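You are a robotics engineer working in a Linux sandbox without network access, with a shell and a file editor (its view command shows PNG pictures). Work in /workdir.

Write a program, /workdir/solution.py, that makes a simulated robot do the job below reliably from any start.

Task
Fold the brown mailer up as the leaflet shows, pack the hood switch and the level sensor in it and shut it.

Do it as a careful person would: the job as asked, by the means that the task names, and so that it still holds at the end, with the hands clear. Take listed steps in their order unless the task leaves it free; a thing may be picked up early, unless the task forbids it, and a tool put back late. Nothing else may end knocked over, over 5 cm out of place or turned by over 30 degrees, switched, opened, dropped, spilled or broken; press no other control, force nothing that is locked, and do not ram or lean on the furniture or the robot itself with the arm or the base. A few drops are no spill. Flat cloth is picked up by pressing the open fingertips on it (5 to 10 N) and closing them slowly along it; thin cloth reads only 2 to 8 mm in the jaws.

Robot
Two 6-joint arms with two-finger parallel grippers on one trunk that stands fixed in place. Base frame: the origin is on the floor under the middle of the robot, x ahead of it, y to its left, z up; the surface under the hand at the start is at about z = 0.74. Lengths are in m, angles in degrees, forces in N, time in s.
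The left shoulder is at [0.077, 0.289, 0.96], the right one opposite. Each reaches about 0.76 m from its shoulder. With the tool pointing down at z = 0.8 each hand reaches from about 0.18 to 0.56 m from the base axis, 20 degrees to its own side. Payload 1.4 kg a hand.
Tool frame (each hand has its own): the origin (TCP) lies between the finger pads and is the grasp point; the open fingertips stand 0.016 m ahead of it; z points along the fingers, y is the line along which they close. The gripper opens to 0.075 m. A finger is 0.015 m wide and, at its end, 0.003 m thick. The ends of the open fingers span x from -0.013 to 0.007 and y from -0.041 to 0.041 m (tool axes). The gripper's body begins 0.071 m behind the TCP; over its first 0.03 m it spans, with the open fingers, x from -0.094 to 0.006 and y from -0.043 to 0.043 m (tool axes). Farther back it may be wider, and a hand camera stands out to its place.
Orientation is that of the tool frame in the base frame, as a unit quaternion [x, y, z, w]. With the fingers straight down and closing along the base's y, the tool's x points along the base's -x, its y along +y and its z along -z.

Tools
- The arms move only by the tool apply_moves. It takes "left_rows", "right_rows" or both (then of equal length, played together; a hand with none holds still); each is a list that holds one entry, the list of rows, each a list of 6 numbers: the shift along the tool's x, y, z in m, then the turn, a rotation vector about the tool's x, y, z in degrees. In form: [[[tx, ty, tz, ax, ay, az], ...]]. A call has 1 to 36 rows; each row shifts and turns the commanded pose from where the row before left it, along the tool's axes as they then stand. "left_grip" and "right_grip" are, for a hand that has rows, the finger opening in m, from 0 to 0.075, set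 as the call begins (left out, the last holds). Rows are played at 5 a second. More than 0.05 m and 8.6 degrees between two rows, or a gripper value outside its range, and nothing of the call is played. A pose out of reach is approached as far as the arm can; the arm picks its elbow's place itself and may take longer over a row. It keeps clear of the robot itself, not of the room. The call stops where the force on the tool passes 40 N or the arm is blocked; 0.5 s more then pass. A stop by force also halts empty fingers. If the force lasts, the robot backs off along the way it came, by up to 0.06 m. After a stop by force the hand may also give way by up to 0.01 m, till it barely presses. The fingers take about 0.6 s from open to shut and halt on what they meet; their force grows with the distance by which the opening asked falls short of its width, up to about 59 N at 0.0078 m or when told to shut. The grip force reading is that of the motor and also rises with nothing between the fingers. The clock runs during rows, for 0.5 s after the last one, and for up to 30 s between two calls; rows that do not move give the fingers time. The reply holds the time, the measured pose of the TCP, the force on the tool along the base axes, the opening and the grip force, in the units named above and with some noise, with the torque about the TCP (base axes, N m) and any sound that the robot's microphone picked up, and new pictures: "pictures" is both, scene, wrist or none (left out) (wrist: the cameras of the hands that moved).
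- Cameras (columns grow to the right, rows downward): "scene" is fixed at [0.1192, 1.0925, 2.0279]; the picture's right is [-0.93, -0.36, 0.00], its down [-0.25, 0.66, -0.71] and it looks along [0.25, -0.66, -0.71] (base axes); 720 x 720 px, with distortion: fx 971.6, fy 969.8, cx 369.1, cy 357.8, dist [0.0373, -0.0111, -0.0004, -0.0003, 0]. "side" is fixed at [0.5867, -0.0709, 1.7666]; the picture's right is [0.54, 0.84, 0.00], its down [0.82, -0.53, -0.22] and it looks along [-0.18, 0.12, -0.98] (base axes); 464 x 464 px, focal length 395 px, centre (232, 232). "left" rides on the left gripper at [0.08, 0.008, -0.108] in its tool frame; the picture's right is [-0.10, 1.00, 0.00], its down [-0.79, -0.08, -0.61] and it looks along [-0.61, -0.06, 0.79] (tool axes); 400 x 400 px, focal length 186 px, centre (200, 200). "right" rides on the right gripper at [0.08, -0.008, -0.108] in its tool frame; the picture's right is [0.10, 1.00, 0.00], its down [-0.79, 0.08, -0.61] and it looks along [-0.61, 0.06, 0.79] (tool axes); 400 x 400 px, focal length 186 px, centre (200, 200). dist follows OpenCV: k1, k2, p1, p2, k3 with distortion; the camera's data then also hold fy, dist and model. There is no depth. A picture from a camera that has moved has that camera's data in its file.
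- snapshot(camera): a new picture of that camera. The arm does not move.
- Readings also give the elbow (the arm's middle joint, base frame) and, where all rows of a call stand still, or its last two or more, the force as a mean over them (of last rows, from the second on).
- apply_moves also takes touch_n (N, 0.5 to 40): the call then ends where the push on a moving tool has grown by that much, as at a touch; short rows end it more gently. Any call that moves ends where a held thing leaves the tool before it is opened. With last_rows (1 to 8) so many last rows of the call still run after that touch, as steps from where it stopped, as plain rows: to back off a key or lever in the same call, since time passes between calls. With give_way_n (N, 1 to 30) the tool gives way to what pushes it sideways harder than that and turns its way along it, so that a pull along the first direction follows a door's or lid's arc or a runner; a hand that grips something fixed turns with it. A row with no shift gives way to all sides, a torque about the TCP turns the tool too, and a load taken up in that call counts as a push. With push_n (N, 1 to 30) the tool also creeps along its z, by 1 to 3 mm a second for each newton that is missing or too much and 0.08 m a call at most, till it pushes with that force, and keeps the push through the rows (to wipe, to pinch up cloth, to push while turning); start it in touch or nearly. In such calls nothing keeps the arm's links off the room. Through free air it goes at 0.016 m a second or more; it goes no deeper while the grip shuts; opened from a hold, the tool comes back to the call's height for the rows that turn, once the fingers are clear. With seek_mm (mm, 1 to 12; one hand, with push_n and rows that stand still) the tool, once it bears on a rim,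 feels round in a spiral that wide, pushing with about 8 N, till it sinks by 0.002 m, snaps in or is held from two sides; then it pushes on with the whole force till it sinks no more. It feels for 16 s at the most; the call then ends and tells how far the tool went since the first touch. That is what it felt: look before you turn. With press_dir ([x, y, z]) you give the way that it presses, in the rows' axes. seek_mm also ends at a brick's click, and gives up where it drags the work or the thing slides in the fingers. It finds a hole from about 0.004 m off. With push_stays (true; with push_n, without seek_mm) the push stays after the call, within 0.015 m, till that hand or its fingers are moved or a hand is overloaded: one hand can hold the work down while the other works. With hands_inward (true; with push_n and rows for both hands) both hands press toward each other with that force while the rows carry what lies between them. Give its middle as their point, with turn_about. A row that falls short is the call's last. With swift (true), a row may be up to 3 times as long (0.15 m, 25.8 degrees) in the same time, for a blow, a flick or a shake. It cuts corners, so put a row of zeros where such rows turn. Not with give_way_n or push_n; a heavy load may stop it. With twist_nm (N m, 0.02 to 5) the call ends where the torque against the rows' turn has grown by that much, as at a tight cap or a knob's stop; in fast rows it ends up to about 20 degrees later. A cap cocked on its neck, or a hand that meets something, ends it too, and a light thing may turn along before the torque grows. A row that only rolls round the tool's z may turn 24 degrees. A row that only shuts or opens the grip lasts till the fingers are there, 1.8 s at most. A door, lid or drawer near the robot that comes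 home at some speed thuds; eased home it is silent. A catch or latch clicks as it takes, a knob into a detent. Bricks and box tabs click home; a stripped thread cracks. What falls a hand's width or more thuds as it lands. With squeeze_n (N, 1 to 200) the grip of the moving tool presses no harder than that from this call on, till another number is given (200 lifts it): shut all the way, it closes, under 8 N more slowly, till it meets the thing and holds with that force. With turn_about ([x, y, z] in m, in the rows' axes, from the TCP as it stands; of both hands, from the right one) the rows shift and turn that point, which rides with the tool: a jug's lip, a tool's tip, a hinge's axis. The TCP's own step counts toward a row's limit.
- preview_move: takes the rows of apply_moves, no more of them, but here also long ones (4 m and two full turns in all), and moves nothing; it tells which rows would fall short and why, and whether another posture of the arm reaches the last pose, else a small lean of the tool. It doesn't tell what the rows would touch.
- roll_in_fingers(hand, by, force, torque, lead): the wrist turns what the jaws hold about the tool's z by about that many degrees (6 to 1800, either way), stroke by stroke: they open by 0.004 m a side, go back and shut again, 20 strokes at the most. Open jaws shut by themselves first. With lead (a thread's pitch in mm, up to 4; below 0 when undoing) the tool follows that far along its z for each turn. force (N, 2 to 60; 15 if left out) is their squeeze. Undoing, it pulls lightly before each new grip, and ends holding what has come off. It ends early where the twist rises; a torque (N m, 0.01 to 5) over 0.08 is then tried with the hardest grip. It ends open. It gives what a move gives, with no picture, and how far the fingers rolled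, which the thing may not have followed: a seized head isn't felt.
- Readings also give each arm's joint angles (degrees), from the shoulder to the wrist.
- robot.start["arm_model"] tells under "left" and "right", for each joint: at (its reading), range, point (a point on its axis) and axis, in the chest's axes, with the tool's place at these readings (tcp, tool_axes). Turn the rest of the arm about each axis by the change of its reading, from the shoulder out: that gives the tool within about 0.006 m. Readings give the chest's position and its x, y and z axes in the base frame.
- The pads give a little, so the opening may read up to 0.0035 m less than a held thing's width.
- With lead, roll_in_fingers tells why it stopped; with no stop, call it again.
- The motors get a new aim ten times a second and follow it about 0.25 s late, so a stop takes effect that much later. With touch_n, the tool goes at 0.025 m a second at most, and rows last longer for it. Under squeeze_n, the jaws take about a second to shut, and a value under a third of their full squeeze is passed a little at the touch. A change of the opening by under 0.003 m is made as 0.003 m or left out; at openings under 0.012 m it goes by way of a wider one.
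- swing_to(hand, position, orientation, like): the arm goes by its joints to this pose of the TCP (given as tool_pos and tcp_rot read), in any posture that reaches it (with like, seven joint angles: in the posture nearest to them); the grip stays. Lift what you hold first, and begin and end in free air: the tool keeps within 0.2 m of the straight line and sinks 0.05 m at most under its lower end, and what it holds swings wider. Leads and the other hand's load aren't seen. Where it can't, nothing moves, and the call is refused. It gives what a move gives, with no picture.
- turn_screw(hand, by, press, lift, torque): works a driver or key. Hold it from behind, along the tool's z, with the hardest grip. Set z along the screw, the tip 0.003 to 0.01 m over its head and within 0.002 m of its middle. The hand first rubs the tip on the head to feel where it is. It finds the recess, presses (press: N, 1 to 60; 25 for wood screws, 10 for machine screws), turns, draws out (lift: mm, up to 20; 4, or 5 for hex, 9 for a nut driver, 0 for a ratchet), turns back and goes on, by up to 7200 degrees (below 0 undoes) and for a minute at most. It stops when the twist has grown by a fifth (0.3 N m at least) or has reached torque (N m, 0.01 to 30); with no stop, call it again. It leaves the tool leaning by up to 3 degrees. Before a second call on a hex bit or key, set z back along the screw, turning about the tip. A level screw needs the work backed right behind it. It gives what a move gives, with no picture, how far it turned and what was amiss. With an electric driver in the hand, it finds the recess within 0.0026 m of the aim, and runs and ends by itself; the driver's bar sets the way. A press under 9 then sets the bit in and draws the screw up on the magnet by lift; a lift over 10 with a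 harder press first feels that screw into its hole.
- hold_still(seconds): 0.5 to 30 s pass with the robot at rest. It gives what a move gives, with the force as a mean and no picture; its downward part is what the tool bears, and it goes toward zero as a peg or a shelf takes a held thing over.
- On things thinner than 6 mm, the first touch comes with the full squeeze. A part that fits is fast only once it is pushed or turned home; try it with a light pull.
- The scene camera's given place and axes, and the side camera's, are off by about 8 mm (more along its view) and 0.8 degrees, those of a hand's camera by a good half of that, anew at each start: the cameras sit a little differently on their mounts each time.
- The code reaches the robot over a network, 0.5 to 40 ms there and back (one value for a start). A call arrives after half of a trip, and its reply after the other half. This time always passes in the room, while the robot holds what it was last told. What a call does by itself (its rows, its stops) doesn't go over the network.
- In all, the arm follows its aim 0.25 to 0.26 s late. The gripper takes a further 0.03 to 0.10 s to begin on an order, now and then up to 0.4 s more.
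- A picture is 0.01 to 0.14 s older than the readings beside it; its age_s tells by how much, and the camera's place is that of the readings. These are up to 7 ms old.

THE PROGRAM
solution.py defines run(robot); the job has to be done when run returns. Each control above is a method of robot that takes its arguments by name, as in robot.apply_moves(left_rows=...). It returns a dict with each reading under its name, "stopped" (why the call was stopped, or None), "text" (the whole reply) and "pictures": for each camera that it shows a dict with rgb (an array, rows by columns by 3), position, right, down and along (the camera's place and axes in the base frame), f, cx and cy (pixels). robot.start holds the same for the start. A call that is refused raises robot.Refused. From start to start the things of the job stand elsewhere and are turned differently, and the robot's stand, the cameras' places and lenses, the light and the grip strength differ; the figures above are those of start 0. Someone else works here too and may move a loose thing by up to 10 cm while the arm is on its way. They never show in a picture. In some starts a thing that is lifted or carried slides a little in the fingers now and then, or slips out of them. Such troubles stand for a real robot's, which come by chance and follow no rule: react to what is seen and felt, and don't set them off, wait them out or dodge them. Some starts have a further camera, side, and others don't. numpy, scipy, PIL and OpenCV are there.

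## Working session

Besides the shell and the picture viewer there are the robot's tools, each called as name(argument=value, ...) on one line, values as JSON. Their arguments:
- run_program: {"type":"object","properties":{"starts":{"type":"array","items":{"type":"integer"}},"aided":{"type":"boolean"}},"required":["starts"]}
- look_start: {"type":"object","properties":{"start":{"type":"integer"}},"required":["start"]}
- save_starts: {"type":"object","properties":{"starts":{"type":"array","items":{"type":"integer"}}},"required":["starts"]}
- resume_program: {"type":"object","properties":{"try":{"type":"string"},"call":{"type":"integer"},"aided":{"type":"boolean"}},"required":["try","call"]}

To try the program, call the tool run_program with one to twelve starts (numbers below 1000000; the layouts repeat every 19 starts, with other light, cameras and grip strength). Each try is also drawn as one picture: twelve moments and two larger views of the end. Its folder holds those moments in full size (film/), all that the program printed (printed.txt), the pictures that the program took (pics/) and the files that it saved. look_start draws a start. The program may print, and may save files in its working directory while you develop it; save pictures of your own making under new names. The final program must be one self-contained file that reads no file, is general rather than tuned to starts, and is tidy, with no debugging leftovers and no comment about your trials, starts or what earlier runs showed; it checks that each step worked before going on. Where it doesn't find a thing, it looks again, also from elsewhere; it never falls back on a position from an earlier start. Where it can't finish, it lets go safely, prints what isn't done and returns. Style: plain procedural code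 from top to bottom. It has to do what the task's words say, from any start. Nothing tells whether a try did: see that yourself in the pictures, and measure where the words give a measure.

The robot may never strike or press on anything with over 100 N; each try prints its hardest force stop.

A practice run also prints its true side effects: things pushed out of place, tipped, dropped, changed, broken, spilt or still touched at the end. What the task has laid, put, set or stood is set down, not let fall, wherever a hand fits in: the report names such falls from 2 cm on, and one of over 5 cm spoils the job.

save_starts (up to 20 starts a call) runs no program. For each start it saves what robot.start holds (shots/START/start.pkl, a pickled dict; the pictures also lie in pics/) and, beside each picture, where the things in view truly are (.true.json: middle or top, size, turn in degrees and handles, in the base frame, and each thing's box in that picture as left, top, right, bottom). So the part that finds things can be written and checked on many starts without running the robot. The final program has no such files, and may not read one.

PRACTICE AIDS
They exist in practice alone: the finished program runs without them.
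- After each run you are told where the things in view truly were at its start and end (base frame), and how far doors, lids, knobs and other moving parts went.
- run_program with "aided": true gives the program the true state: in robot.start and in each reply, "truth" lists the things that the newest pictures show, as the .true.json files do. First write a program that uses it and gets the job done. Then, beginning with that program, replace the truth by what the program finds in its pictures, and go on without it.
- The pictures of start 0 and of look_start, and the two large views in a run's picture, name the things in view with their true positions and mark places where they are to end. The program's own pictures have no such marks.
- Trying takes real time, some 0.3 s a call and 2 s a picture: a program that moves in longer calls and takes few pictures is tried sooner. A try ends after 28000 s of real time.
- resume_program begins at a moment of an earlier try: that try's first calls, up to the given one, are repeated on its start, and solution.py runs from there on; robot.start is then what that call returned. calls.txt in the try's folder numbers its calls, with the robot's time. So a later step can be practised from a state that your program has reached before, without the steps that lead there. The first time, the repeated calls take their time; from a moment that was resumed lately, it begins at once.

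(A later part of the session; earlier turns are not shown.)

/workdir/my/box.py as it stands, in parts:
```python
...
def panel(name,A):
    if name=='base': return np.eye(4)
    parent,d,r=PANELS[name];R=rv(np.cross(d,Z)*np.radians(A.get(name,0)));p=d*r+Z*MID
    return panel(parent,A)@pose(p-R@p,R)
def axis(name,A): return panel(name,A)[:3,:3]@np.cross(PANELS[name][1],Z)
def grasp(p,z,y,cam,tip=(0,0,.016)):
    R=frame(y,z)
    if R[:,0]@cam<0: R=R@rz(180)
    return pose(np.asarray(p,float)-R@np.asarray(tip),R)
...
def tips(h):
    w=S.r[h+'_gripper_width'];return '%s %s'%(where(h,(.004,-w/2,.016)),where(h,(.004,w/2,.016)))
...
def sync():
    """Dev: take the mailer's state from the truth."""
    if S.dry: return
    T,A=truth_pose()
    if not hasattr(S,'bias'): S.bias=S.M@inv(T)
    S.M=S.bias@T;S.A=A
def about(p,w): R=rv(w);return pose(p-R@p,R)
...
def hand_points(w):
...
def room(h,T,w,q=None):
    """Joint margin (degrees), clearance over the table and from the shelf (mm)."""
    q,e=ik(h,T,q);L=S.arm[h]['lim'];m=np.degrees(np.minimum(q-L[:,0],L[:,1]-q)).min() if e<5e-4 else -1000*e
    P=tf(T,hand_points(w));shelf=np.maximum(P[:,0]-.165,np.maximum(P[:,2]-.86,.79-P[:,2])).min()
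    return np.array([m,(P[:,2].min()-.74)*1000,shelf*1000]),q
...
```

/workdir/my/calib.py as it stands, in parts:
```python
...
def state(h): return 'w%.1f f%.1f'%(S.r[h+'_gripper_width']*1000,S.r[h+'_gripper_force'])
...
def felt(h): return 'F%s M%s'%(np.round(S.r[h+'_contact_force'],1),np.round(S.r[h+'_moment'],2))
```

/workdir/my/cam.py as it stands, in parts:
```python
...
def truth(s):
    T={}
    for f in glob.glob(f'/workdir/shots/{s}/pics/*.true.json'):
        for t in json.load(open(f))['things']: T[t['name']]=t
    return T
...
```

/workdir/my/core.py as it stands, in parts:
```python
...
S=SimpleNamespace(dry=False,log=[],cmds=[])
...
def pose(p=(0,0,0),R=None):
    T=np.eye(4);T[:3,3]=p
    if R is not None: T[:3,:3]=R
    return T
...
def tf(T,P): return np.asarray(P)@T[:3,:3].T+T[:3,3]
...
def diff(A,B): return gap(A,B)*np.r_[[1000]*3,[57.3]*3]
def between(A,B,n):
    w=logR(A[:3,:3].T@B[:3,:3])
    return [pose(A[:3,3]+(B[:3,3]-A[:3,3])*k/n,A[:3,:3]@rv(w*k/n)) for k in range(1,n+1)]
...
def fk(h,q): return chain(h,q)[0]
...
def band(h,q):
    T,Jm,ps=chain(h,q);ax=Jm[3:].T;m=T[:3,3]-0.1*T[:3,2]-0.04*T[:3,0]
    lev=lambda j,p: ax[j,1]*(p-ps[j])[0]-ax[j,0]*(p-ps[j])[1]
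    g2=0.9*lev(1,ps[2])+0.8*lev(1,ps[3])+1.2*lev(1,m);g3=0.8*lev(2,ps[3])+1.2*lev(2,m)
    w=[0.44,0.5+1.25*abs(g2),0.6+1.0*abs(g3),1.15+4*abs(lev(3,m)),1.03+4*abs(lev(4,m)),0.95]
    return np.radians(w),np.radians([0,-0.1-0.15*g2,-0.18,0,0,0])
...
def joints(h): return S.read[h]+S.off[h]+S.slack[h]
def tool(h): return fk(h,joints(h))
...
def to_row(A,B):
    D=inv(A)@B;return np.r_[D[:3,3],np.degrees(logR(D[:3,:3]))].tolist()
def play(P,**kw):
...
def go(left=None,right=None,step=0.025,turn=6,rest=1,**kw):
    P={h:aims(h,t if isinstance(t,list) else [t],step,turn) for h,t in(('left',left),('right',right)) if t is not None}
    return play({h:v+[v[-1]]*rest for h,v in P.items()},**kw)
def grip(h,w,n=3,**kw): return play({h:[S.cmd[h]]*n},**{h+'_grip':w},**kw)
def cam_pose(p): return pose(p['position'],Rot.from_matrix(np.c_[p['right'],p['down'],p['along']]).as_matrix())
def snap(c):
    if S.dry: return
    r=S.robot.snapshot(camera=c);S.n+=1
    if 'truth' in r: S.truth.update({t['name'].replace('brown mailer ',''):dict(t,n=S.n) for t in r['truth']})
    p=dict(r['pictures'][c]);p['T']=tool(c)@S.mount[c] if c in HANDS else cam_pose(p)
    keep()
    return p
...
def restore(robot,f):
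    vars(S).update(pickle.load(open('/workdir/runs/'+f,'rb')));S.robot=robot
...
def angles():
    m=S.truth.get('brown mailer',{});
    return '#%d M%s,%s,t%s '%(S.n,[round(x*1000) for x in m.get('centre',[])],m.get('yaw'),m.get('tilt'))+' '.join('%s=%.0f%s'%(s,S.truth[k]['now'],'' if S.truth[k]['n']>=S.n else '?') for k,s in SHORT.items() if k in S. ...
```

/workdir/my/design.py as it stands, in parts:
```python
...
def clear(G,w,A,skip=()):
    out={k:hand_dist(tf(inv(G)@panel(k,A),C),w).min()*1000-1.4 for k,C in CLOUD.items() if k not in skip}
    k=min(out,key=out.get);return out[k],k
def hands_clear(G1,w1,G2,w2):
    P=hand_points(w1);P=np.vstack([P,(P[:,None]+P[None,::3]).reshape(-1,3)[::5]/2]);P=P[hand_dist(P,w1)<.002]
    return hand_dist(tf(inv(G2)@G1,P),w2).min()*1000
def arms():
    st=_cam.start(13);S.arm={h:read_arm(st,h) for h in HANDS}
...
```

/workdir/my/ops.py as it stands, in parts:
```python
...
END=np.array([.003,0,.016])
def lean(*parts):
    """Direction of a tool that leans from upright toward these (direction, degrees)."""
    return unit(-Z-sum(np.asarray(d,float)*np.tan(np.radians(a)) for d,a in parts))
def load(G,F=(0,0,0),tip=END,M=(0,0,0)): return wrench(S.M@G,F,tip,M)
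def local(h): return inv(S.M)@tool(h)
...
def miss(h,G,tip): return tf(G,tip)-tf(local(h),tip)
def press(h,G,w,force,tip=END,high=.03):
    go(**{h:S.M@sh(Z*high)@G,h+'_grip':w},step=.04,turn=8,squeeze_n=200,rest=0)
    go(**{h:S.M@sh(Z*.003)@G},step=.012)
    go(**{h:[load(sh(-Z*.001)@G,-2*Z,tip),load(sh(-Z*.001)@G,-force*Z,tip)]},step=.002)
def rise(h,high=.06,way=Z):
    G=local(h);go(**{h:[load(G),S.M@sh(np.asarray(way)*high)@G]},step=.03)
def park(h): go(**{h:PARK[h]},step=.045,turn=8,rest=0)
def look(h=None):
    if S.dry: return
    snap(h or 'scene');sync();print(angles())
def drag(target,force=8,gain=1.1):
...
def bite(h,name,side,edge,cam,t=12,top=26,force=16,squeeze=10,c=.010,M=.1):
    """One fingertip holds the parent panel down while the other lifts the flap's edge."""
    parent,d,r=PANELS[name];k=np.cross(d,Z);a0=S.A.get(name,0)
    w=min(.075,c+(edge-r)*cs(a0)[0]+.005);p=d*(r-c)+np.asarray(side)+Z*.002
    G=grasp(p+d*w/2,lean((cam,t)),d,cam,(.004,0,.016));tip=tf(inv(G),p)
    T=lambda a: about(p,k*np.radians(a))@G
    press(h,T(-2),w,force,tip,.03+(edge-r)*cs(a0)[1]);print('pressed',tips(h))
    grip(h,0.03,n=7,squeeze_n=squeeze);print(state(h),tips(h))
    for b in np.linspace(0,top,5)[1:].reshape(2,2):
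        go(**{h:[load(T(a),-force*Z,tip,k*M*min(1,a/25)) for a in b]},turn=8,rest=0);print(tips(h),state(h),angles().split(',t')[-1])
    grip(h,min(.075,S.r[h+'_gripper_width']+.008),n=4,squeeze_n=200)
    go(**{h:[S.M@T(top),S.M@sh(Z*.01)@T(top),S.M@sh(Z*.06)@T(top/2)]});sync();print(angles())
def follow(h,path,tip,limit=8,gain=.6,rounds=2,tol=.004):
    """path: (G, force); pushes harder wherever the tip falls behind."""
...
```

```bash
cd /workdir; python - <<'EOF'
s=open('my/core.py').read()
s=s.replace("def cam_pose(p):",'''def let_go(h,w,n=3):
    """Takes the load off the arm and opens the fingers where they stand."""
    X=fk(h,S.read[h]+band(h,joints(h))[1]);e=diff(X,S.cmd[h]);S.goal[h]=(tool(h),np.zeros(6))
    P=between(S.cmd[h],X,int(max(np.linalg.norm(e[:3])/48,np.linalg.norm(e[3:])/8.4))+1)
    return play({h:P+[X]*n},**{h+'_grip':min(w,.075)},squeeze_n=200)
def cam_pose(p):''')
open('my/core.py','w').write(s)
s=open('my/ops.py').read()
s=s.replace("""    grip(h,min(.075,S.r[h+'_gripper_width']+.008),n=4,squeeze_n=200)
    go(**{h:[S.M@T(top),S.M@sh(Z*.01)@T(top),S.M@sh(Z*.06)@T(top/2)]});sync();print(angles())""","""    let_go(h,S.r[h+'_gripper_width']+.012)
    go(**{h:[S.M@sh(Z*.012+d*.004)@T(top),S.M@sh(Z*.06)@T(top/2)]});sync();print(angles())""")
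open('my/ops.py','w').write(s)
EOF
cat > solution.py <<'EOF'
import sys; sys.path.insert(0,'/workdir/my')
from ops import *
def run(robot):
    restore(robot,'022_start13/st/37.pkl');h='left';s=1
    let_go(h,.05);rise(h);look(h)
    if S.dry: S.A['left wing']=14
    P=grasp([.012,-.012,.0028],lean((-X,25)),Y,-X,(.006,0,.016))
    side=S.A['left wing'];w=.03;tip=np.array([.002,-w/2,.016])
    G=grasp([0,0,0],lean((Y,58),(-X,20)),np.cross(X,lean((Y,58),(-X,20))),-X)
    if G[2,1]*tip[1]>0: tip[1]*=-1
    G[:3,3]-=tf(G,tip)
    p0=np.array([.16,.112,.0028])
    go(left=S.M@sh(p0+[0,.025,.04])@G,left_grip=w,step=.04,turn=8,rest=0)
    go(left=S.M@sh(p0+[0,.02,.001])@G,step=.015)
    press('right',P,.075,14);print(tips('right'))
    go(left=S.M@sh(p0+[0,0,.001])@G,step=.008);print((miss(h,sh(p0)@G,tip)*1000).round(1),angles())
    path=[]
    for a in(8,16,26,38,50,62,74,84):
        B=panel('back',{'back':a,});p=tf(B,[.158,.105,.018]);path.append((sh(p)@G,B[:3,2]*min(3,a/8)))
    print('clear',[round(hands_clear(g,w,P,.075)) for g,f in path])
    follow(h,path[:4],tip);snap('scene');follow(h,path[4:],tip);snap('scene')
    G=path[-1][0]
    go(left=[load(G),S.M@sh([.03,.05,0])@G]);rise('right');look()
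if __name__=='__main__': dry(run)
EOF
python solution.py | tail -5
```

```text
[ 13.8 -49.5   2.6] [13.8 25.5  2.6]
[ 0.  0. -1.] #37 M[324, 61, 742],-77.0,t0 lw=14
clear [76, 68, 64, 64, 53, 43, 43, 43]
left margins [133.  53.  30.  12.  31.  79.] shelf 34
right margins [119.  75.  52.  29.  72.  80.] shelf 4
```

resume_program(try="runs/022_start13", call=37, aided=true)

```text
start 13: the program ran to its end; ended at 94 s after 24 calls; force stops 0; side effects: none; picture: runs/026_start13/film.png
truly, at the start (base frame, m): brown mailer middle [0.34, -0.037, 0.741], turned -93.0 degrees; hood switch middle [0.396, 0.359, 0.748], turned -58.0 degrees; brown mailer inside top [0.344, -0.037, 0.743], turned -93.0 degrees; level sensor middle [0.442, -0.24, 0.748], turned -94.0 degrees; brown mailer right wall top middle [0.332, -0.184, 0.741], turned to -0.0 degrees (shut 90.0, open 0.0); brown mailer right outer wall middle [0.334, -0.153, 0.741], turned to -0.0 degrees (shut 90.0, open 0.0); brown mailer right inner wall middle [0.331, -0.214, 0.741], turned to -0.0 degrees (shut 90.0, open 0.0); brown mailer right back ear middle [0.409, -0.147, 0.741], turned to 0.0 degrees (shut 90.0, open 0.0); brown mailer right front ear middle [0.259, -0.139, 0.741], turned to -0.0 degrees (shut 90.0, open 0.0); brown mailer right lid wing middle [0.486, -0.142, 0.741], turned to 0.0 degrees (shut 90.0, open 0.0); brown mailer back wall middle [0.417, -0.041, 0.741], turned to -0.0 degrees (shut 90.0, open 0.0); brown mailer left front ear middle [0.271, 0.073, 0.741], turned to -0.0 degrees (shut 90.0, open 0.0); brown mailer front wall middle [0.264, -0.033, 0.741], turned to 0.0 degrees (shut 90.0, open 0.0); brown mailer left outer wall middle [0.346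, 0.079, 0.741], turned to -0.0 degrees (shut 90.0, open 0.0); brown mailer left wall top middle [0.348, 0.11, 0.741], turned to -0.0 degrees (shut 90.0, open 0.0); brown mailer left inner wall middle [0.349, 0.139, 0.741], turned to -0.0 degrees (shut 90.0, open 0.0)
truly, at the end (base frame, m): brown mailer middle [0.324, 0.061, 0.742], turned -77.0 degrees; hood switch middle [0.396, 0.359, 0.748], turned -58.0 degrees; brown mailer inside top [0.328, 0.062, 0.743], turned -77.0 degrees; level sensor middle [0.442, -0.24, 0.748], turned -94.0 degrees; brown mailer back wall middle [0.397, 0.078, 0.752], turned to 22.7 degrees (shut 90.0, open 0.0); brown mailer front wall middle [0.25, 0.044, 0.742], turned to 0.0 degrees (shut 90.0, open 0.0); brown mailer left lid wing middle [0.441, 0.185, 0.789], turned to 25.0 degrees (shut 90.0, open 0.0); brown mailer right outer wall middle [0.35, -0.052, 0.742], turned to 0.0 degrees (shut 90.0, open 0.0); brown mailer left back ear middle [0.372, 0.181, 0.752], turned to 0.1 degrees (shut 90.0, open 0.0); brown mailer right back ear middle [0.419, -0.026, 0.752], turned to 0.0 degrees (shut 90.0, open 0.0); brown mailer lid middle [0.465, 0.093, 0.781], turned to -0.4 degrees (shut 90.0, open 0.0); brown mailer right front ear middle [0.275, -0.059, 0.742], turned to 0.0 degrees (shut 90.0, open 0.0); brown mailer left outer wall middle [0.299, 0.174, 0.742], turned to 0.0 degrees (shut 90.0, open 0.0); brown mailer left wall top middle [0.292, 0.204, 0.742], turned to 0.1 degrees (shut 90.0, open 0.0); brown mailer left inner wall middle [0.285, 0.234, 0.742], turned to -0.0 degrees (shut 90.0, open 0.0); brown mailer right wall top middle [0.357, -0.082, 0.742], turned to 0.0 degrees (shut 90.0, open 0.0)
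truly, parts that move: brown mailer right wall top turns from 90 (shut) to 0 (open) degrees: -0 at the start, -0 to -0 on the way, 0 at the end; brown mailer right outer wall turns from 90 (shut) to 0 (open) degrees: -0 at the start, -0 to -0 on the way, 0 at the end; brown mailer right inner wall turns from 90 (shut) to 0 (open) degrees: -0 at the start, -0 to -0 on the way, -0 at the end; brown mailer right back ear turns from 90 (shut) to 0 (open) degrees: 0 at the start, 0 to 0 on the way, 0 at the end; brown mailer right front ear turns from 90 (shut) to 0 (open) degrees: -0 at the start, -0 to -0 on the way, 0 at the end; brown mailer right lid wing turns from 90 (shut) to 0 (open) degrees: 0 at the start, 0 to 0 on the way, 0 at the end; brown mailer back wall turns from 90 (shut) to 0 (open) degrees: -0 at the start, -0 to 65.1 on the way, 22.7 at the end; brown mailer left front ear turns from 90 (shut) to 0 (open) degrees: -0 at the start, -0 to -0 on the way, 0 at the end
#40 M[324, 61, 742],-77.0,t0 lw=14
[ 13.2 -49.6   2.8] [13.2 25.3  2.7]
[ 0.8 -0.7  0.4] #46 M[324, 61, 741],-77.0,t0 lw=15
clear [76, 68, 64, 64, 53, 43, 43, 43]
[-1. -2.  4.] [-0.2  0.1  0.7] 0 B=6 lid=2 lw=34
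[-0. -1.  3.] [-0.4  0.2  1.2] 0 B=6 lid=2 lw=34
[ 2.  1. -1.] [-0.1  0.   0.9] 0 B=14 lid=6 lw=40
[ 2.  0. -1.] [ 0.2 -0.2  0.6] 0 B=23 lid=7 lw=41
[ 1.  0. -1.] [ 0.3 -0.3  0.4] 0 B=33 lid=7 lw=46
[1. 0. 1.] [-0.   0.4  0.3] 0 B=44 lid=8 lw=48
[3. 1. 1.] [0.2 0.6 0.5] 0 B=57 lid=8 lw=49
[ 2. -0.  1.] [0.4 0.6 0.7] 0 B=65 lid=7 lw=54
[ 9. -0.  2.] [ 1.4 -0.3  0.3] 0 B=23 lw=25
[5. 0. 0.] [ 2.  -0.7 -0. ] 0 B=23 lw=25
#61 M[324, 61, 742],-77.0,t0 B=23 lw=25
```

```bash
cd /workdir; cat >> my/ops.py <<'EOF'
def held(p,az,back,left,tip=END):
    """Tool with its tip at p, leaning toward the front wall and to the left, camera toward az (0 lid, 90 left)."""
    z=lean((-X,back),(Y,left));c=np.r_[cs(az),0];return grasp(p,z,np.cross(z,c),c,tip)
def search(score,lo,hi,n=250,seed=0):
    r=np.random.default_rng(seed);lo=np.array(lo,float);hi=np.array(hi,float);best=None
    for i in range(n):
        x=r.uniform(lo,hi) if i<n//3 else np.clip(best[1]+r.normal(size=len(lo))*(hi-lo)*.15*(1.05-i/n)*r.integers(0,2,len(lo)),lo,hi)
        m=np.array(score(x));v=-np.log(np.exp(-m/3).sum())*3
        if best is None or v>best[0]: best=(v,x,m)
    print('best',best[1].round(0),best[2].round(0));return best[1]
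def margins(h,M,G,w,A,skip=()):
    m,q=room(h,M@G,w);P=hand_points(w);P=P[P[:,2]<-.02]
    return [m[0],tf(G,P)[:,2].min()*1000,m[2]-10,clear(G,w,A,skip)[0]]
EOF
cat > /tmp/d2.py <<'EOF'
import sys; sys.path.insert(0,'/workdir/my')
from ops import *
arms();M=pose([.375,0,.74],rz(5))
for B in(45,88):
  def score(x):
    P=held([.028,-.012,.0028],*x[:3]);out=[]
    for a in(35,90,135,172):
        A={'front':a,'back':B};G=held(tf(panel('front',A),[-.087,.005,0]),*x[3:])
        out.append(margins('right',M,P,0,A,('base',))+margins('left',M,G,0,A,('front','base'))+[hands_clear(G,0,P,0)])
    return np.min(out,0)
  search(score,[-200,-10,-60,60,15,0],[-60,40,-10,200,55,60],n=400)
EOF
time python /tmp/d2.py
```

```text
best [-96. -10. -16.  94.  27.  30.] [ 34.  46. 203.  14.  38.  38.  22.  32.  22.]
best [-71.  12. -42. 111.  38.  42.] [ 38.  25. 127.   0.  27.   7.  11.  12.   5.]
real	0m20.562s
user	0m20.578s
sys	0m0.063s
```

```bash
cd /workdir; cat >> my/ops.py <<'EOF'
def sweep(h,name,point,R,tip,angles,w,k=.0105,limit=12,rounds=2):
    r=abs(np.dot(point,PANELS[name][1]))-PANELS[name][2];a0=S.A.get(name,0);path=[]
    for a in angles:
        B=panel(name,dict(S.A,**{name:a}));path.append((pose(tf(B,point)-R@tip,R),B[:3,2]*k/r*np.clip(a-a0,0,.45*a+5)))
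    follow(h,path,tip,limit,rounds=rounds)
def ease(h,name,point,R,tip,angles):
    """Back along the arc, the push fading."""
    f=S.goal[h][1];way=[]
    for i,a in enumerate(angles):
        B=panel(name,dict(S.A,**{name:a}));way.append(load(pose(tf(B,point)-R@tip,R),B[:3,2]*np.linalg.norm(f[:3])*max(0,1-(i+1)/(len(angles)-1)),tip))
    go(**{h:way},step=.006)
EOF
cat > solution.py <<'EOF'
import sys; sys.path.insert(0,'/workdir/my')
from ops import *
def run(robot):
    restore(robot,'026_start13/st/61.pkl');h='left';s=1;sync()
    drag(pose([.375,0.012,.74],rz(5)));park('right');look(h)
    bite(h,'front',Y*.04,.1042,Y,top=24,force=18,squeeze=12,M=.2);look(h)
    if S.dry: S.A['front']=7
    w=.03;tip=np.array([.004,-w/2,.016]);G=held([0,0,0],90,35,12,tip)
    if G[2,1]*tip[1]>0: tip[1]*=-1
    R=G[:3,:3];at_=lambda p: pose(np.array(p)-R@tip,R)
    go(left=S.M@at_([-.112,.025,.04]),left_grip=w,step=.04,turn=8,rest=0)
    go(left=S.M@at_([-.112,.025,.002]),step=.015)
    press('right',held([.028,0,.0028],-96,-5,-20),0,18);print(tips('right'))
    go(left=S.M@at_([-.100,.025,.002]),step=.006);print(tips(h),angles())
    sweep(h,'front',[-.099,.025,.001],R,tip,(15,30,45,60,72),w)
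    ease(h,'front',[-.099,.025,.001],R,tip,(60,45,30,20));print(angles());rise(h,.02,-X);snap('scene')
if __name__=='__main__': dry(run)
EOF
python solution.py | tail -3
```

```text
#61 M[324, 61, 742],-77.0,t0 B=23 lw=25
left margins [102.  72.  39.  35.  33.  72.] shelf -5
right margins [121.  63.  59.  24.  69.  71.] shelf 43
```

```bash
cd /workdir; sed -i 's/pose(\[.375,0.012/pose([.38,0.012/; s/90,35,12,tip/90,29,12,tip/' solution.py; python solution.py | tail -2
```

```text
left margins [106.  71.  39.  35.  33.  72.] shelf 7
right margins [121.  62.  60.  24.  69.  70.] shelf 43
```

resume_program(try="runs/026_start13", call=61, aided=true)

```text
start 13: the program crashed; ended at 141 s after 26 calls; force stops 0; side effects: returns box is still touched; returns box front is still touched; picture: runs/027_start13/film.png
truly, at the start (base frame, m): brown mailer middle [0.34, -0.037, 0.741], turned -93.0 degrees; hood switch middle [0.396, 0.359, 0.748], turned -58.0 degrees; brown mailer inside top [0.344, -0.037, 0.743], turned -93.0 degrees; level sensor middle [0.442, -0.24, 0.748], turned -94.0 degrees; brown mailer right wall top middle [0.332, -0.184, 0.741], turned to -0.0 degrees (shut 90.0, open 0.0); brown mailer right outer wall middle [0.334, -0.153, 0.741], turned to -0.0 degrees (shut 90.0, open 0.0); brown mailer right inner wall middle [0.331, -0.214, 0.741], turned to -0.0 degrees (shut 90.0, open 0.0); brown mailer right back ear middle [0.409, -0.147, 0.741], turned to 0.0 degrees (shut 90.0, open 0.0); brown mailer right front ear middle [0.259, -0.139, 0.741], turned to -0.0 degrees (shut 90.0, open 0.0); brown mailer right lid wing middle [0.486, -0.142, 0.741], turned to 0.0 degrees (shut 90.0, open 0.0); brown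 mailer back wall middle [0.417, -0.041, 0.741], turned to -0.0 degrees (shut 90.0, open 0.0); brown mailer left front ear middle [0.271, 0.073, 0.741], turned to -0.0 degrees (shut 90.0, open 0.0); brown mailer front wall middle [0.264, -0.033, 0.741], turned to 0.0 degrees (shut 90.0, open 0.0); brown mailer left outer wall middle [0.346, 0.079, 0.741], turned to -0.0 degrees (shut 90.0, open 0.0); brown mailer left wall top middle [0.348, 0.11, 0.741], turned to -0.0 degrees (shut 90.0, open 0.0); brown mailer left inner wall middle [0.349, 0.139, 0.741], turned to -0.0 degrees (shut 90.0, open 0.0)
truly, at the end (base frame, m): brown mailer middle [0.376, 0.021, 0.741], turned -83.0 degrees; hood switch middle [0.396, 0.359, 0.748], turned -58.0 degrees; brown mailer inside top [0.38, 0.021, 0.743], turned -83.0 degrees; level sensor middle [0.442, -0.24, 0.748], turned -94.0 degrees; brown mailer front wall middle [0.309, 0.012, 0.761], turned to 44.5 degrees (shut 90.0, open 0.0); brown mailer back wall middle [0.45, 0.03, 0.753], turned to 23.7 degrees (shut 90.0, open 0.0); brown mailer left front ear middle [0.296, 0.118, 0.76], turned to 0.0 degrees (shut 90.0, open 0.0); brown mailer right back ear middle [0.462, -0.076, 0.752], turned to 0.0 degrees (shut 90.0, open 0.0); brown mailer right outer wall middle [0.391, -0.094, 0.742], turned to 0.0 degrees (shut 90.0, open 0.0); brown mailer lid middle [0.518, 0.038, 0.782], turned to -0.4 degrees (shut 90.0, open 0.0); brown mailer left back ear middle [0.436, 0.135, 0.752], turned to 0.1 degrees (shut 90.0, open 0.0); brown mailer left outer wall middle [0.362, 0.136, 0.742], turned to 0.0 degrees (shut 90.0, open 0.0); brown mailer right front ear middle [0.322, -0.093, 0.76], turned to 0.0 degrees (shut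 90.0, open 0.0); brown mailer right wall top middle [0.394, -0.125, 0.742], turned to 0.1 degrees (shut 90.0, open 0.0); brown mailer right lid wing middle [0.53, -0.058, 0.782], turned to 0.0 degrees (shut 90.0, open 0.0); brown mailer left lid wing middle [0.504, 0.132, 0.79], turned to 25.0 degrees (shut 90.0, open 0.0)
truly, parts that move: brown mailer right wall top turns from 90 (shut) to 0 (open) degrees: -0 at the start, -0 to 0.1 on the way, 0.1 at the end; brown mailer right outer wall turns from 90 (shut) to 0 (open) degrees: -0 at the start, -0 to -0 on the way, 0 at the end; brown mailer right inner wall turns from 90 (shut) to 0 (open) degrees: -0 at the start, -0 to -0 on the way, -0 at the end; brown mailer right back ear turns from 90 (shut) to 0 (open) degrees: 0 at the start, 0 to 0 on the way, 0 at the end; brown mailer right front ear turns from 90 (shut) to 0 (open) degrees: -0 at the start, -0 to -0 on the way, 0 at the end; brown mailer right lid wing turns from 90 (shut) to 0 (open) degrees: 0 at the start, 0 to 0 on the way, 0 at the end; brown mailer back wall turns from 90 (shut) to 0 (open) degrees: -0 at the start, -0 to 65.1 on the way, 23.7 at the end; brown mailer left front ear turns from 90 (shut) to 0 (open) degrees: -0 at the start, -0 to -0 on the way, 0 at the end
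#68 M[378, 20, 742],-83.0,t0 B=24 lw=25
pressed [-112.4   40.8   -1.7] [-42.3  40.6   0.1]
w63.4 f12.9 [-109.8   40.8   -1.6] [-46.5  40.9  -0.1]
[-105.1   39.6   14.9] [-43.9  39.8   1.8] w62.6 f8.4 0 F=16 B=24 lw=25?
[-100.    39.5   27.7] [-44.8  39.7   2.2] w60.8 f8.4 0 F=31 B=24 lw=25?
#76 M[376, 21, 742],-83.0,t0 F=10 B=24 lw=25
#77 M[376, 21, 742],-83.0,t0 F=10 B=24 lw=25
[25.3 -2.6  1.7] [25.3 -2.6  1.7]
[-111.6   30.5    1.8] [-85.   29.7  15.5] #83 M[376, 21, 741],-83.0,t0 F=10 B=24 lw=25
[ 2. -1.  2.] [ 0.2 -0.   0.3] 0 F=14 B=24 lw=25
[ 1. -1. -1.] [ 0.7 -0.2 -0.5] 0 F=30 B=24 lw=25
[ 0. -2. -1.] [ 1.2 -0.5 -1.5] 0 F=44 B=24 lw=25
STOPPED 87 None ['left hand out of reach, approached as far as the arm can: row 1 (row 1: the arm would meet the other arm; short by 0.011 m and 1.0 degrees)']
Traceback (most recent call last):
  File "solution.py", line 15, in run
    sweep(h,'front',[-.099,.025,.001],R,tip,(15,30,45,60,72),w)
    ~~~~~^^^^^^^^^^^^^^^^^^^^^^^^^^^^^^^^^^^^^^^^^^^^^^^^^^^^^^
  File "/workdir/my/ops.py", line 78, in sweep
    follow(h,path,tip,limit,rounds=rounds)
    ~~~~~~^^^^^^^^^^^^^^^^^^^^^^^^^^^^^^^^
  File "/workdir/my/ops.py", line 56, in follow
    go(**{h:load(G,F+extra,tip)},step=.012,turn=5)
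    ~~^^^^^^^^^^^^^^^^^^^^^^^^^^^^^^^^^^^^^^^^^^^^
  File "/workdir/my/core.py", line 134, in go
    return play({h:v+[v[-1]]*rest for h,v in P.items()},**kw)
  File "/workdir/my/core.py", line 109, in play
    if 'out of reach' in r['text']: raise Stuck('reach')
                                    ^^^^^^^^^^^^^^^^^^^^
core.Stuck: reach
```

```bash
cd /workdir; cat > solution.py <<'EOF'
import sys; sys.path.insert(0,'/workdir/my')
from ops import *
import re
def prev(h,P):
    seq=[S.cmd[h]]+P
    return S.robot.preview_move(**{h+'_rows':[[to_row(a,b) for a,b in zip(seq,seq[1:])]]})['text']
def run(robot):
    restore(robot,'006_start13/state_24.pkl');out=[];rng=np.random.default_rng(1)
    for azr,lr,w in((0,0,.075),(0,0,0),(70,0,0),(70,25,0),(-70,0,0)):
        go(right=pose([.33,-.03,.80],rz(azr)@ry(-lr)@DOWN),right_grip=w,left=PARK['left'],left_grip=w,step=.04,turn=8)
        for az,le,ro,dx,dz in((0,0,0,0,0),(-80,0,0,0,0),(-80,25,0,0,0),(0,0,30,0,0),(0,0,55,0,0),(60,0,0,0,0),(-45,30,0,0,0),(-80,0,0,-.07,.05),(0,20,0,.05,0),(-80,45,0,0,.03)):
            R=rz(az)@ry(-le)@rx(-ro)@DOWN
            P=[pose([.33+dx,y,.80+dz],R) for y in np.r_[.3,np.linspace(.21,-.03,35)]]
            t=prev('left',P);m=re.search(r'row (\d+)',t)
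            if m:
                k=int(m.group(1))-1;out.append((P[k],S.cmd['right'],tool('right'),w,t))
                print(azr,lr,w,'|',az,le,ro,dx,dz,'y %.3f'%P[k][1,3],'other' if 'other arm' in t else t[-60:],round(min(hands_clear(P[k],w,S.cmd['right'],w),hands_clear(S.cmd['right'],w,P[k],w))))
            else: print(azr,lr,w,'|',az,le,ro,'free')
    pickle.dump(out,open('prev.pkl','wb'))
EOF
```

```text
(no output)
```

resume_program(try="runs/006_start13", call=24)

```text
start 13: the program ran to its end; ended at 45 s after 55 calls; force stops 0; side effects: none; picture: runs/028_start13/film.png
truly, at the start (base frame, m): brown mailer middle [0.34, -0.037, 0.741], turned -93.0 degrees; hood switch middle [0.396, 0.359, 0.748], turned -58.0 degrees; brown mailer inside top [0.344, -0.037, 0.743], turned -93.0 degrees; level sensor middle [0.442, -0.24, 0.748], turned -94.0 degrees; brown mailer right wall top middle [0.332, -0.184, 0.741], turned to -0.0 degrees (shut 90.0, open 0.0); brown mailer right outer wall middle [0.334, -0.153, 0.741], turned to -0.0 degrees (shut 90.0, open 0.0); brown mailer right inner wall middle [0.331, -0.214, 0.741], turned to -0.0 degrees (shut 90.0, open 0.0); brown mailer right back ear middle [0.409, -0.147, 0.741], turned to 0.0 degrees (shut 90.0, open 0.0); brown mailer right front ear middle [0.259, -0.139, 0.741], turned to -0.0 degrees (shut 90.0, open 0.0); brown mailer right lid wing middle [0.486, -0.142, 0.741], turned to 0.0 degrees (shut 90.0, open 0.0); brown mailer back wall middle [0.417, -0.041, 0.741], turned to -0.0 degrees (shut 90.0, open 0.0); brown mailer left front ear middle [0.271, 0.073, 0.741], turned to -0.0 degrees (shut 90.0, open 0.0); brown mailer front wall middle [0.264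, -0.033, 0.741], turned to 0.0 degrees (shut 90.0, open 0.0); brown mailer left outer wall middle [0.346, 0.079, 0.741], turned to -0.0 degrees (shut 90.0, open 0.0); brown mailer left wall top middle [0.348, 0.11, 0.741], turned to -0.0 degrees (shut 90.0, open 0.0); brown mailer left inner wall middle [0.349, 0.139, 0.741], turned to -0.0 degrees (shut 90.0, open 0.0)
truly, at the end (base frame, m): brown mailer middle [0.34, -0.037, 0.741], turned -93.0 degrees; hood switch middle [0.396, 0.359, 0.748], turned -58.0 degrees; brown mailer inside top [0.344, -0.037, 0.743], turned -93.0 degrees; level sensor middle [0.442, -0.24, 0.748], turned -94.0 degrees; brown mailer front wall middle [0.264, -0.033, 0.741], turned to 0.0 degrees (shut 90.0, open 0.0); brown mailer back wall middle [0.417, -0.041, 0.741], turned to -0.0 degrees (shut 90.0, open 0.0); brown mailer left outer wall middle [0.346, 0.079, 0.741], turned to -0.0 degrees (shut 90.0, open 0.0); brown mailer left front ear middle [0.271, 0.073, 0.741], turned to -0.0 degrees (shut 90.0, open 0.0); brown mailer right outer wall middle [0.334, -0.153, 0.741], turned to -0.0 degrees (shut 90.0, open 0.0); brown mailer left back ear middle [0.421, 0.065, 0.741], turned to 0.0 degrees (shut 90.0, open 0.0); brown mailer right front ear middle [0.259, -0.139, 0.741], turned to -0.0 degrees (shut 90.0, open 0.0); brown mailer left wall top middle [0.348, 0.11, 0.741], turned to -0.0 degrees (shut 90.0, open 0.0); brown mailer right back ear middle [0.409, -0.147, 0.741], turned to 0.0 degrees (shut 90.0, open 0.0); brown mailer right wall top middle [0.332, -0.184, 0.741], turned to -0.0 degrees (shut 90.0, open 0.0); brown mailer lid middle [0.491, -0.045, 0.741], turned to -0.0 degrees (shut 90.0, open 0.0);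 brown mailer left inner wall middle [0.349, 0.139, 0.741], turned to -0.0 degrees (shut 90.0, open 0.0)
truly, parts that move: brown mailer right wall top turns from 90 (shut) to 0 (open) degrees: -0 at the start, -0 to -0 on the way, -0 at the end; brown mailer right outer wall turns from 90 (shut) to 0 (open) degrees: -0 at the start, -0 to -0 on the way, -0 at the end; brown mailer right inner wall turns from 90 (shut) to 0 (open) degrees: -0 at the start, -0 to -0 on the way, -0 at the end; brown mailer right back ear turns from 90 (shut) to 0 (open) degrees: 0 at the start, 0 to 0 on the way, 0 at the end; brown mailer right front ear turns from 90 (shut) to 0 (open) degrees: -0 at the start, -0 to -0 on the way, -0 at the end; brown mailer right lid wing turns from 90 (shut) to 0 (open) degrees: 0 at the start, 0 to 0 on the way, 0 at the end; brown mailer back wall turns from 90 (shut) to 0 (open) degrees: -0 at the start, -0 to -0 on the way, -0 at the end; brown mailer left front ear turns from 90 (shut) to 0 (open) degrees: -0 at the start, -0 to -0 on the way, -0 at the end
0 0 0.075 | 0 0 0 0 0 y 0.118 other 14
0 0 0.075 | -80 0 0 0 0 y 0.154 other 14
0 0 0.075 | -80 25 0 0 0 y 0.069 other -2
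0 0 0.075 | 0 0 30 0 0 y 0.034 other -12
0 0 0.075 | 0 0 55 0 0 y -0.023 other -16
0 0 0.075 | 60 0 0 0 0 y 0.083 other -4
0 0 0.075 | -45 30 0 0 0 y 0.055 other -5
0 0 0.075 | -80 0 0 -0.07 0.05 y 0.111 other 5
0 0 0.075 | 0 20 0 0.05 0 y 0.118 other 15
0 0 0.075 | -80 45 0 0 0.03 y 0.034 other -7
0 0 0 | 0 0 0 0 0 y 0.111 other 49
0 0 0 | -80 0 0 0 0 y 0.139 other 26
0 0 0 | -80 25 0 0 0 y 0.055 other -10
0 0 0 | 0 0 30 0 0 y 0.026 other 8
0 0 0 | 0 0 55 free
0 0 0 | 60 0 0 0 0 y 0.069 other -8
0 0 0 | -45 30 0 0 0 y 0.026 other -15
0 0 0 | -80 0 0 -0.07 0.05 y 0.104 other 3
0 0 0 | 0 20 0 0.05 0 y 0.118 other 57
0 0 0 | -80 45 0 0 0.03 y -0.009 other -24
70 0 0 | 0 0 0 0 0 y 0.132 other 9
70 0 0 | -80 0 0 0 0 y 0.196 other 18
70 0 0 | -80 25 0 0 0 y 0.132 other -1
70 0 0 | 0 0 30 0 0 y 0.048 other -13
70 0 0 | 0 0 55 0 0 y -0.009 other -10
70 0 0 | 60 0 0 0 0 y 0.104 other -13
70 0 0 | -45 30 0 0 0 y 0.118 other -8
70 0 0 | -80 0 0 -0.07 0.05 y 0.175 other 10
70 0 0 | 0 20 0 0.05 0 y 0.139 other 22
70 0 0 | -80 45 0 0 0.03 y 0.069 other -9
70 25 0 | 0 0 0 0 0 y 0.055 other 1
70 25 0 | -80 0 0 0 0 y 0.118 other 6
70 25 0 | -80 25 0 0 0 y 0.055 other -12
70 25 0 | 0 0 30 free
70 25 0 | 0 0 55 free
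70 25 0 | 60 0 0 0 0 y 0.026 other -21
70 25 0 | -45 30 0 0 0 y 0.048 other -13
70 25 0 | -80 0 0 -0.07 0.05 y 0.097 other -13
70 25 0 | 0 20 0 0.05 0 y 0.062 other 8
70 25 0 | -80 45 0 0 0.03 y -0.002 other -16
-70 0 0 | 0 0 0 0 0 y 0.062 other -11
-70 0 0 | -80 0 0 0 0 y 0.125 other -23
-70 0 0 | -80 25 0 0 0 y 0.041 other -21
-70 0 0 | 0 0 30 0 0 y -0.023 other -16
-70 0 0 | 0 0 55 free
-70 0 0 | 60 0 0 0 0 y 0.041 other -12
-70 0 0 | -45 30 0 0 0 y 0.048 other -19
-70 0 0 | -80 0 0 -0.07 0.05 y 0.090 other -10
-70 0 0 | 0 20 0 0.05 0 y 0.069 other -11
-70 0 0 | -80 45 0 0 0.03 y -0.016 other -16
```

```bash
cd /workdir; ls runs/026_start13/pics runs/028_start13/film; python - <<'EOF'
import sys; sys.path.insert(0,'my')
from ops import *
restore(None,'027_start13/st/86.pkl')
print(hands_clear(S.cmd['left'],.03,S.cmd['right'],0),hands_clear(S.cmd['left'],.03,tool('right'),0),hands_clear(tool('left'),.03,tool('right'),0))
print(diff(S.cmd['left'],tool('left')),diff(S.cmd['right'],tool('right')))
im=[cv2.resize(cv2.imread('runs/026_start13/pics/'+f)[130:530,230:630],(700,700),interpolation=cv2.INTER_CUBIC) for f in sorted(__import__('os').listdir('runs/026_start13/pics')) if f.endswith('scene.png')]
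cv2.imwrite('my/a.png',np.hstack([im[0],cv2.resize(cv2.imread('runs/027_start13/film.png')[600:1000,120:520],(700,700),interpolation=cv2.INTER_CUBIC)]))
EOF
```

```text
runs/026_start13/pics:
053_left.json
053_left.png
067_scene.json
067_scene.png
074_scene.json
074_scene.png
077_scene.json
077_scene.png

runs/028_start13/film:
00_29s.png
01_29s.png
02_34s.png
03_34s.png
04_34s.png
05_34s.png
06_40s.png
07_40s.png
08_40s.png
09_40s.png
10_45s.png
11_45s.png
26.880353677436158 28.092919874133106 51.67073387421128
[ 30.8391 -14.4853  37.4465  -2.1706  -9.0329   0.2172] [-22.3679 -22.7404 -63.1461  -4.7834   4.8421  -0.0556]
```

View /workdir/my/a.png

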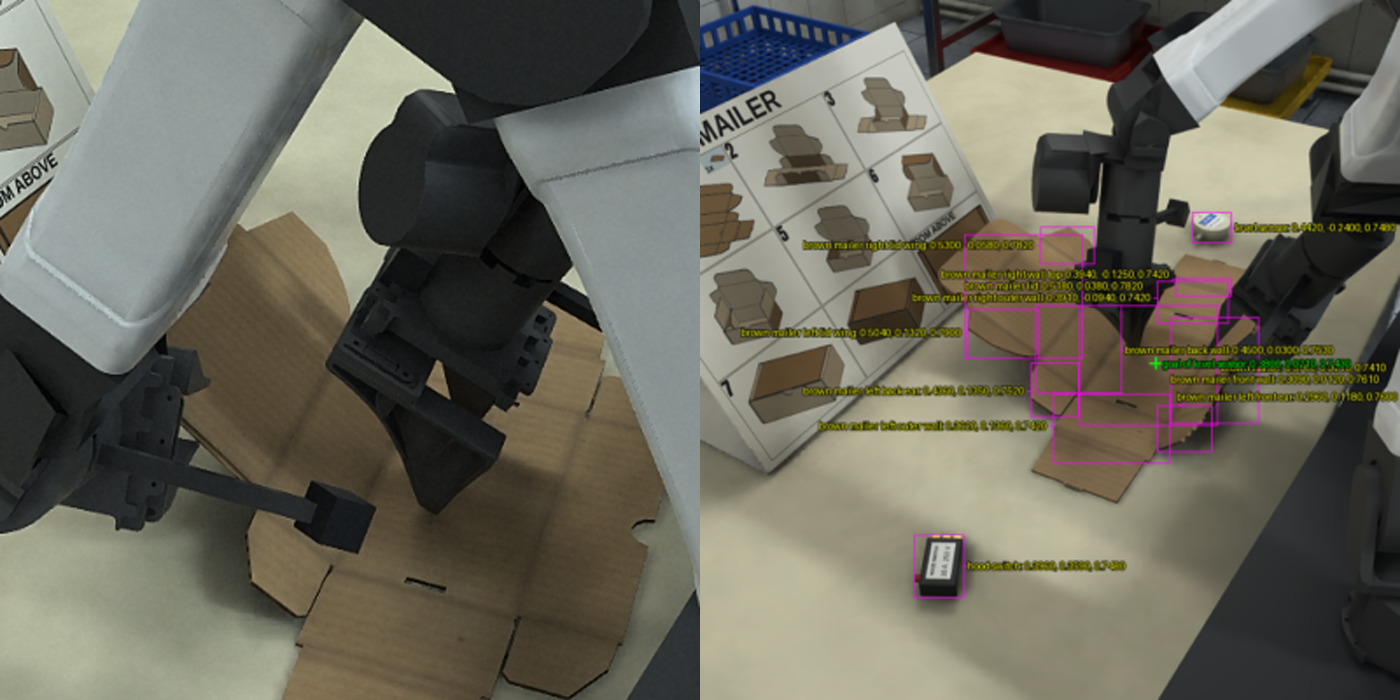

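```bash
cd /workdir; python - <<'EOF'
import sys; sys.path.insert(0,'my')
from ops import *
D=pickle.load(open('runs/028_start13/prev.pkl','rb'))
restore(None,'027_start13/st/86.pkl');E=(S.cmd['left'],S.cmd['right'],tool('right'))
res=[]
for x in(-.03,-.037,-.044):
  for a in(.02,.04,.06,.08,.1,.12):
    for b in(.1,.14,.18,.22):
      for yy in(0,.01,.02,.03):
        if b<a: continue
        P=np.array([[x,y,-z] for z in np.linspace(a,b,6) for y in(-yy,0,yy)])
        f=lambda A,B: np.linalg.norm(tf(A,P)[:,None]-tf(B,P),axis=2).min()*1000
        d=np.array([f(t[0],t[1]) for t in D]);res.append((d.std(),x,a,b,yy,d.mean(),f(E[0],E[1]),f(E[0],E[2]),d))
res.sort(key=lambda r:r[0])
for r in res[:5]: print(np.round(r[:8],3))
print(res[0][8].round())
EOF
```

```text
[ 15.219  -0.037   0.12    0.18    0.    124.503 183.355 176.783]
[ 15.237  -0.037   0.12    0.22    0.    124.555 182.312 176.911]
[ 15.377  -0.037   0.12    0.18    0.01  114.15  168.582 159.832]
[ 15.399  -0.037   0.12    0.22    0.01  114.193 166.595 159.815]
[ 15.427  -0.037   0.12    0.14    0.    124.687 191.785 177.177]
[140. 141. 114. 116. 107. 137. 110. 139. 140. 122. 139. 136. 110. 120. 131.  98. 142. 146.  93. 125. 149. 139. 105. 104. 126. 131. 147. 132. 118. 109. 128. 117. 106.
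 114. 126. 115. 102. 126. 151. 122. 102. 135. 135. 142. 132. 108.]
```

```bash
cd /workdir; cat >> my/ops.py <<'EOF'
def lever(h,name,side,edge,cam,t,top,force=18,squeeze=10):
    """As bite, for a flap whose edge already stands clear of the table."""
    parent,d,r=PANELS[name];k=np.cross(d,Z);a0=S.A[name];c=.070-(edge-r)*cs(a0)[0];p=d*(r-c)+np.asarray(side)+Z*.002
    G=grasp(p+d*.0375,lean((cam,t)),d,cam,(.005,0,.016));tip=tf(inv(G),p)
    T=lambda a: about(p,k*np.radians(a))@G
    press(h,T(1),.075,force,tip,.02+(edge-r)*cs(a0)[1])
    grip(h,0.0,n=6,squeeze_n=squeeze);print(state(h),tips(h))
    for a in np.linspace(0,top,5)[1:]:
        w=S.r[h+'_gripper_width'];g=sh(T(a)[:3,:3]@tip*[0,1,0]*0)
        near=np.r_[tip[0],np.sign(tip[1])*max(w,.045)/2,tip[2]];B=T(a);B[:3,3]+=p-tf(B,near)
        go(**{h:load(B,-force*Z,near,k*.35*min(1,a/20))},turn=6,rest=2);print(tips(h),state(h),angles().split(',t')[-1])
    let_go(h,.075)
    B=local(h);go(**{h:[S.M@sh(-B[:3,2]*.03+d*.01)@B,S.M@sh(Z*.07)@T(top/2)]});sync();print(angles())
def crease(h,name,point,t,cam,start,tops,squeeze=35,N=6,k=.0105,back=.045):
    """Pinches a panel and turns it about its hinge."""
    parent,d,r=PANELS[name];G=grasp(np.r_[point,MID],-d-np.asarray(cam)*np.tan(np.radians(t)),Z,cam)
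    T=lambda a,s=0: panel(name,dict(S.A,**{name:a}))@G@sh(-Z*s);ax=axis(name,S.A);a0=S.A.get(name,0)
    hinge=tf(panel(parent,S.A),d*r+(np.r_[point,0]-d*(np.r_[point,0]@d)));tip=tf(inv(T(0)),hinge)
    mid=lambda a: sh(tf(T(a0),END)-tf(T(a),END))@T(a)
    go(**{h:S.M@mid(start)@sh(-Z*back),h+'_grip':.03},step=.035,turn=8,squeeze_n=200,rest=0)
    go(**{h:S.M@mid(start)},step=.012)
    grip(h,0,n=7,squeeze_n=squeeze);print(state(h),felt(h),angles());a=start;M=0
    for b in tops:
        way=[];up=b>a
        for c in np.linspace(a,b,int(abs(b-a)/6)+2)[1:]:
            m=k*min(c-a0,.45*c+5) if up else M*(c-b)/(a-b)
            way.append(load(T(c),-N*Z*(1+m),tip,ax*m))
        go(**{h:way},turn=6);M=m;a=b
        print(b,'err',diff(tool(h),S.M@T(b)).round(0),'M%.2f'%M,state(h),angles().split(',t')[-1],S.truth['brown mailer']['tilt'])
    let_go(h,.03);print(angles())
    go(**{h:S.M@T(a,back)},step=.015);sync();print(angles())
EOF
cat > solution.py <<'EOF'
import sys; sys.path.insert(0,'/workdir/my')
from ops import *
def run(robot):
    restore(robot,'027_start13/st/86.pkl');h='left';s=1;sync()
    G=local(h);go(left=[load(G),load(sh([-.015,0,-.02])@G),load(sh([-.025,.02,0])@G)],step=.008);rise('right');park('right');rise(h);look(h)
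    if S.dry: S.A['front']=19
    lever(h,'front',Y*.04,.1042,Y,18,32)
    if S.dry: S.A['front']=30
    crease(h,'front',[-.082,.045],20,Y,52,(70,90,50))
    if S.dry: S.A['front']=45
    crease(h,'front',[-.075,.045],25,Y,55,(90,115,135,72));look()
if __name__=='__main__': dry(run)
EOF
python solution.py | tail -2
```

```text
left margins [104.  54.  20.  14.  44.  60.] shelf -6
right margins [133.  62.  63.  24.  69.  69.] shelf 105
```

```bash
cd /workdir; sed -i 's/20,Y,52,(70,90,50)/20,Y,60,(75,90,58)/; s/25,Y,55,/25,Y,62,/' solution.py; python solution.py | tail -2
```

```text
left margins [108.  54.  24.  14.  44.  60.] shelf 8
right margins [133.  62.  63.  24.  69.  69.] shelf 105
```

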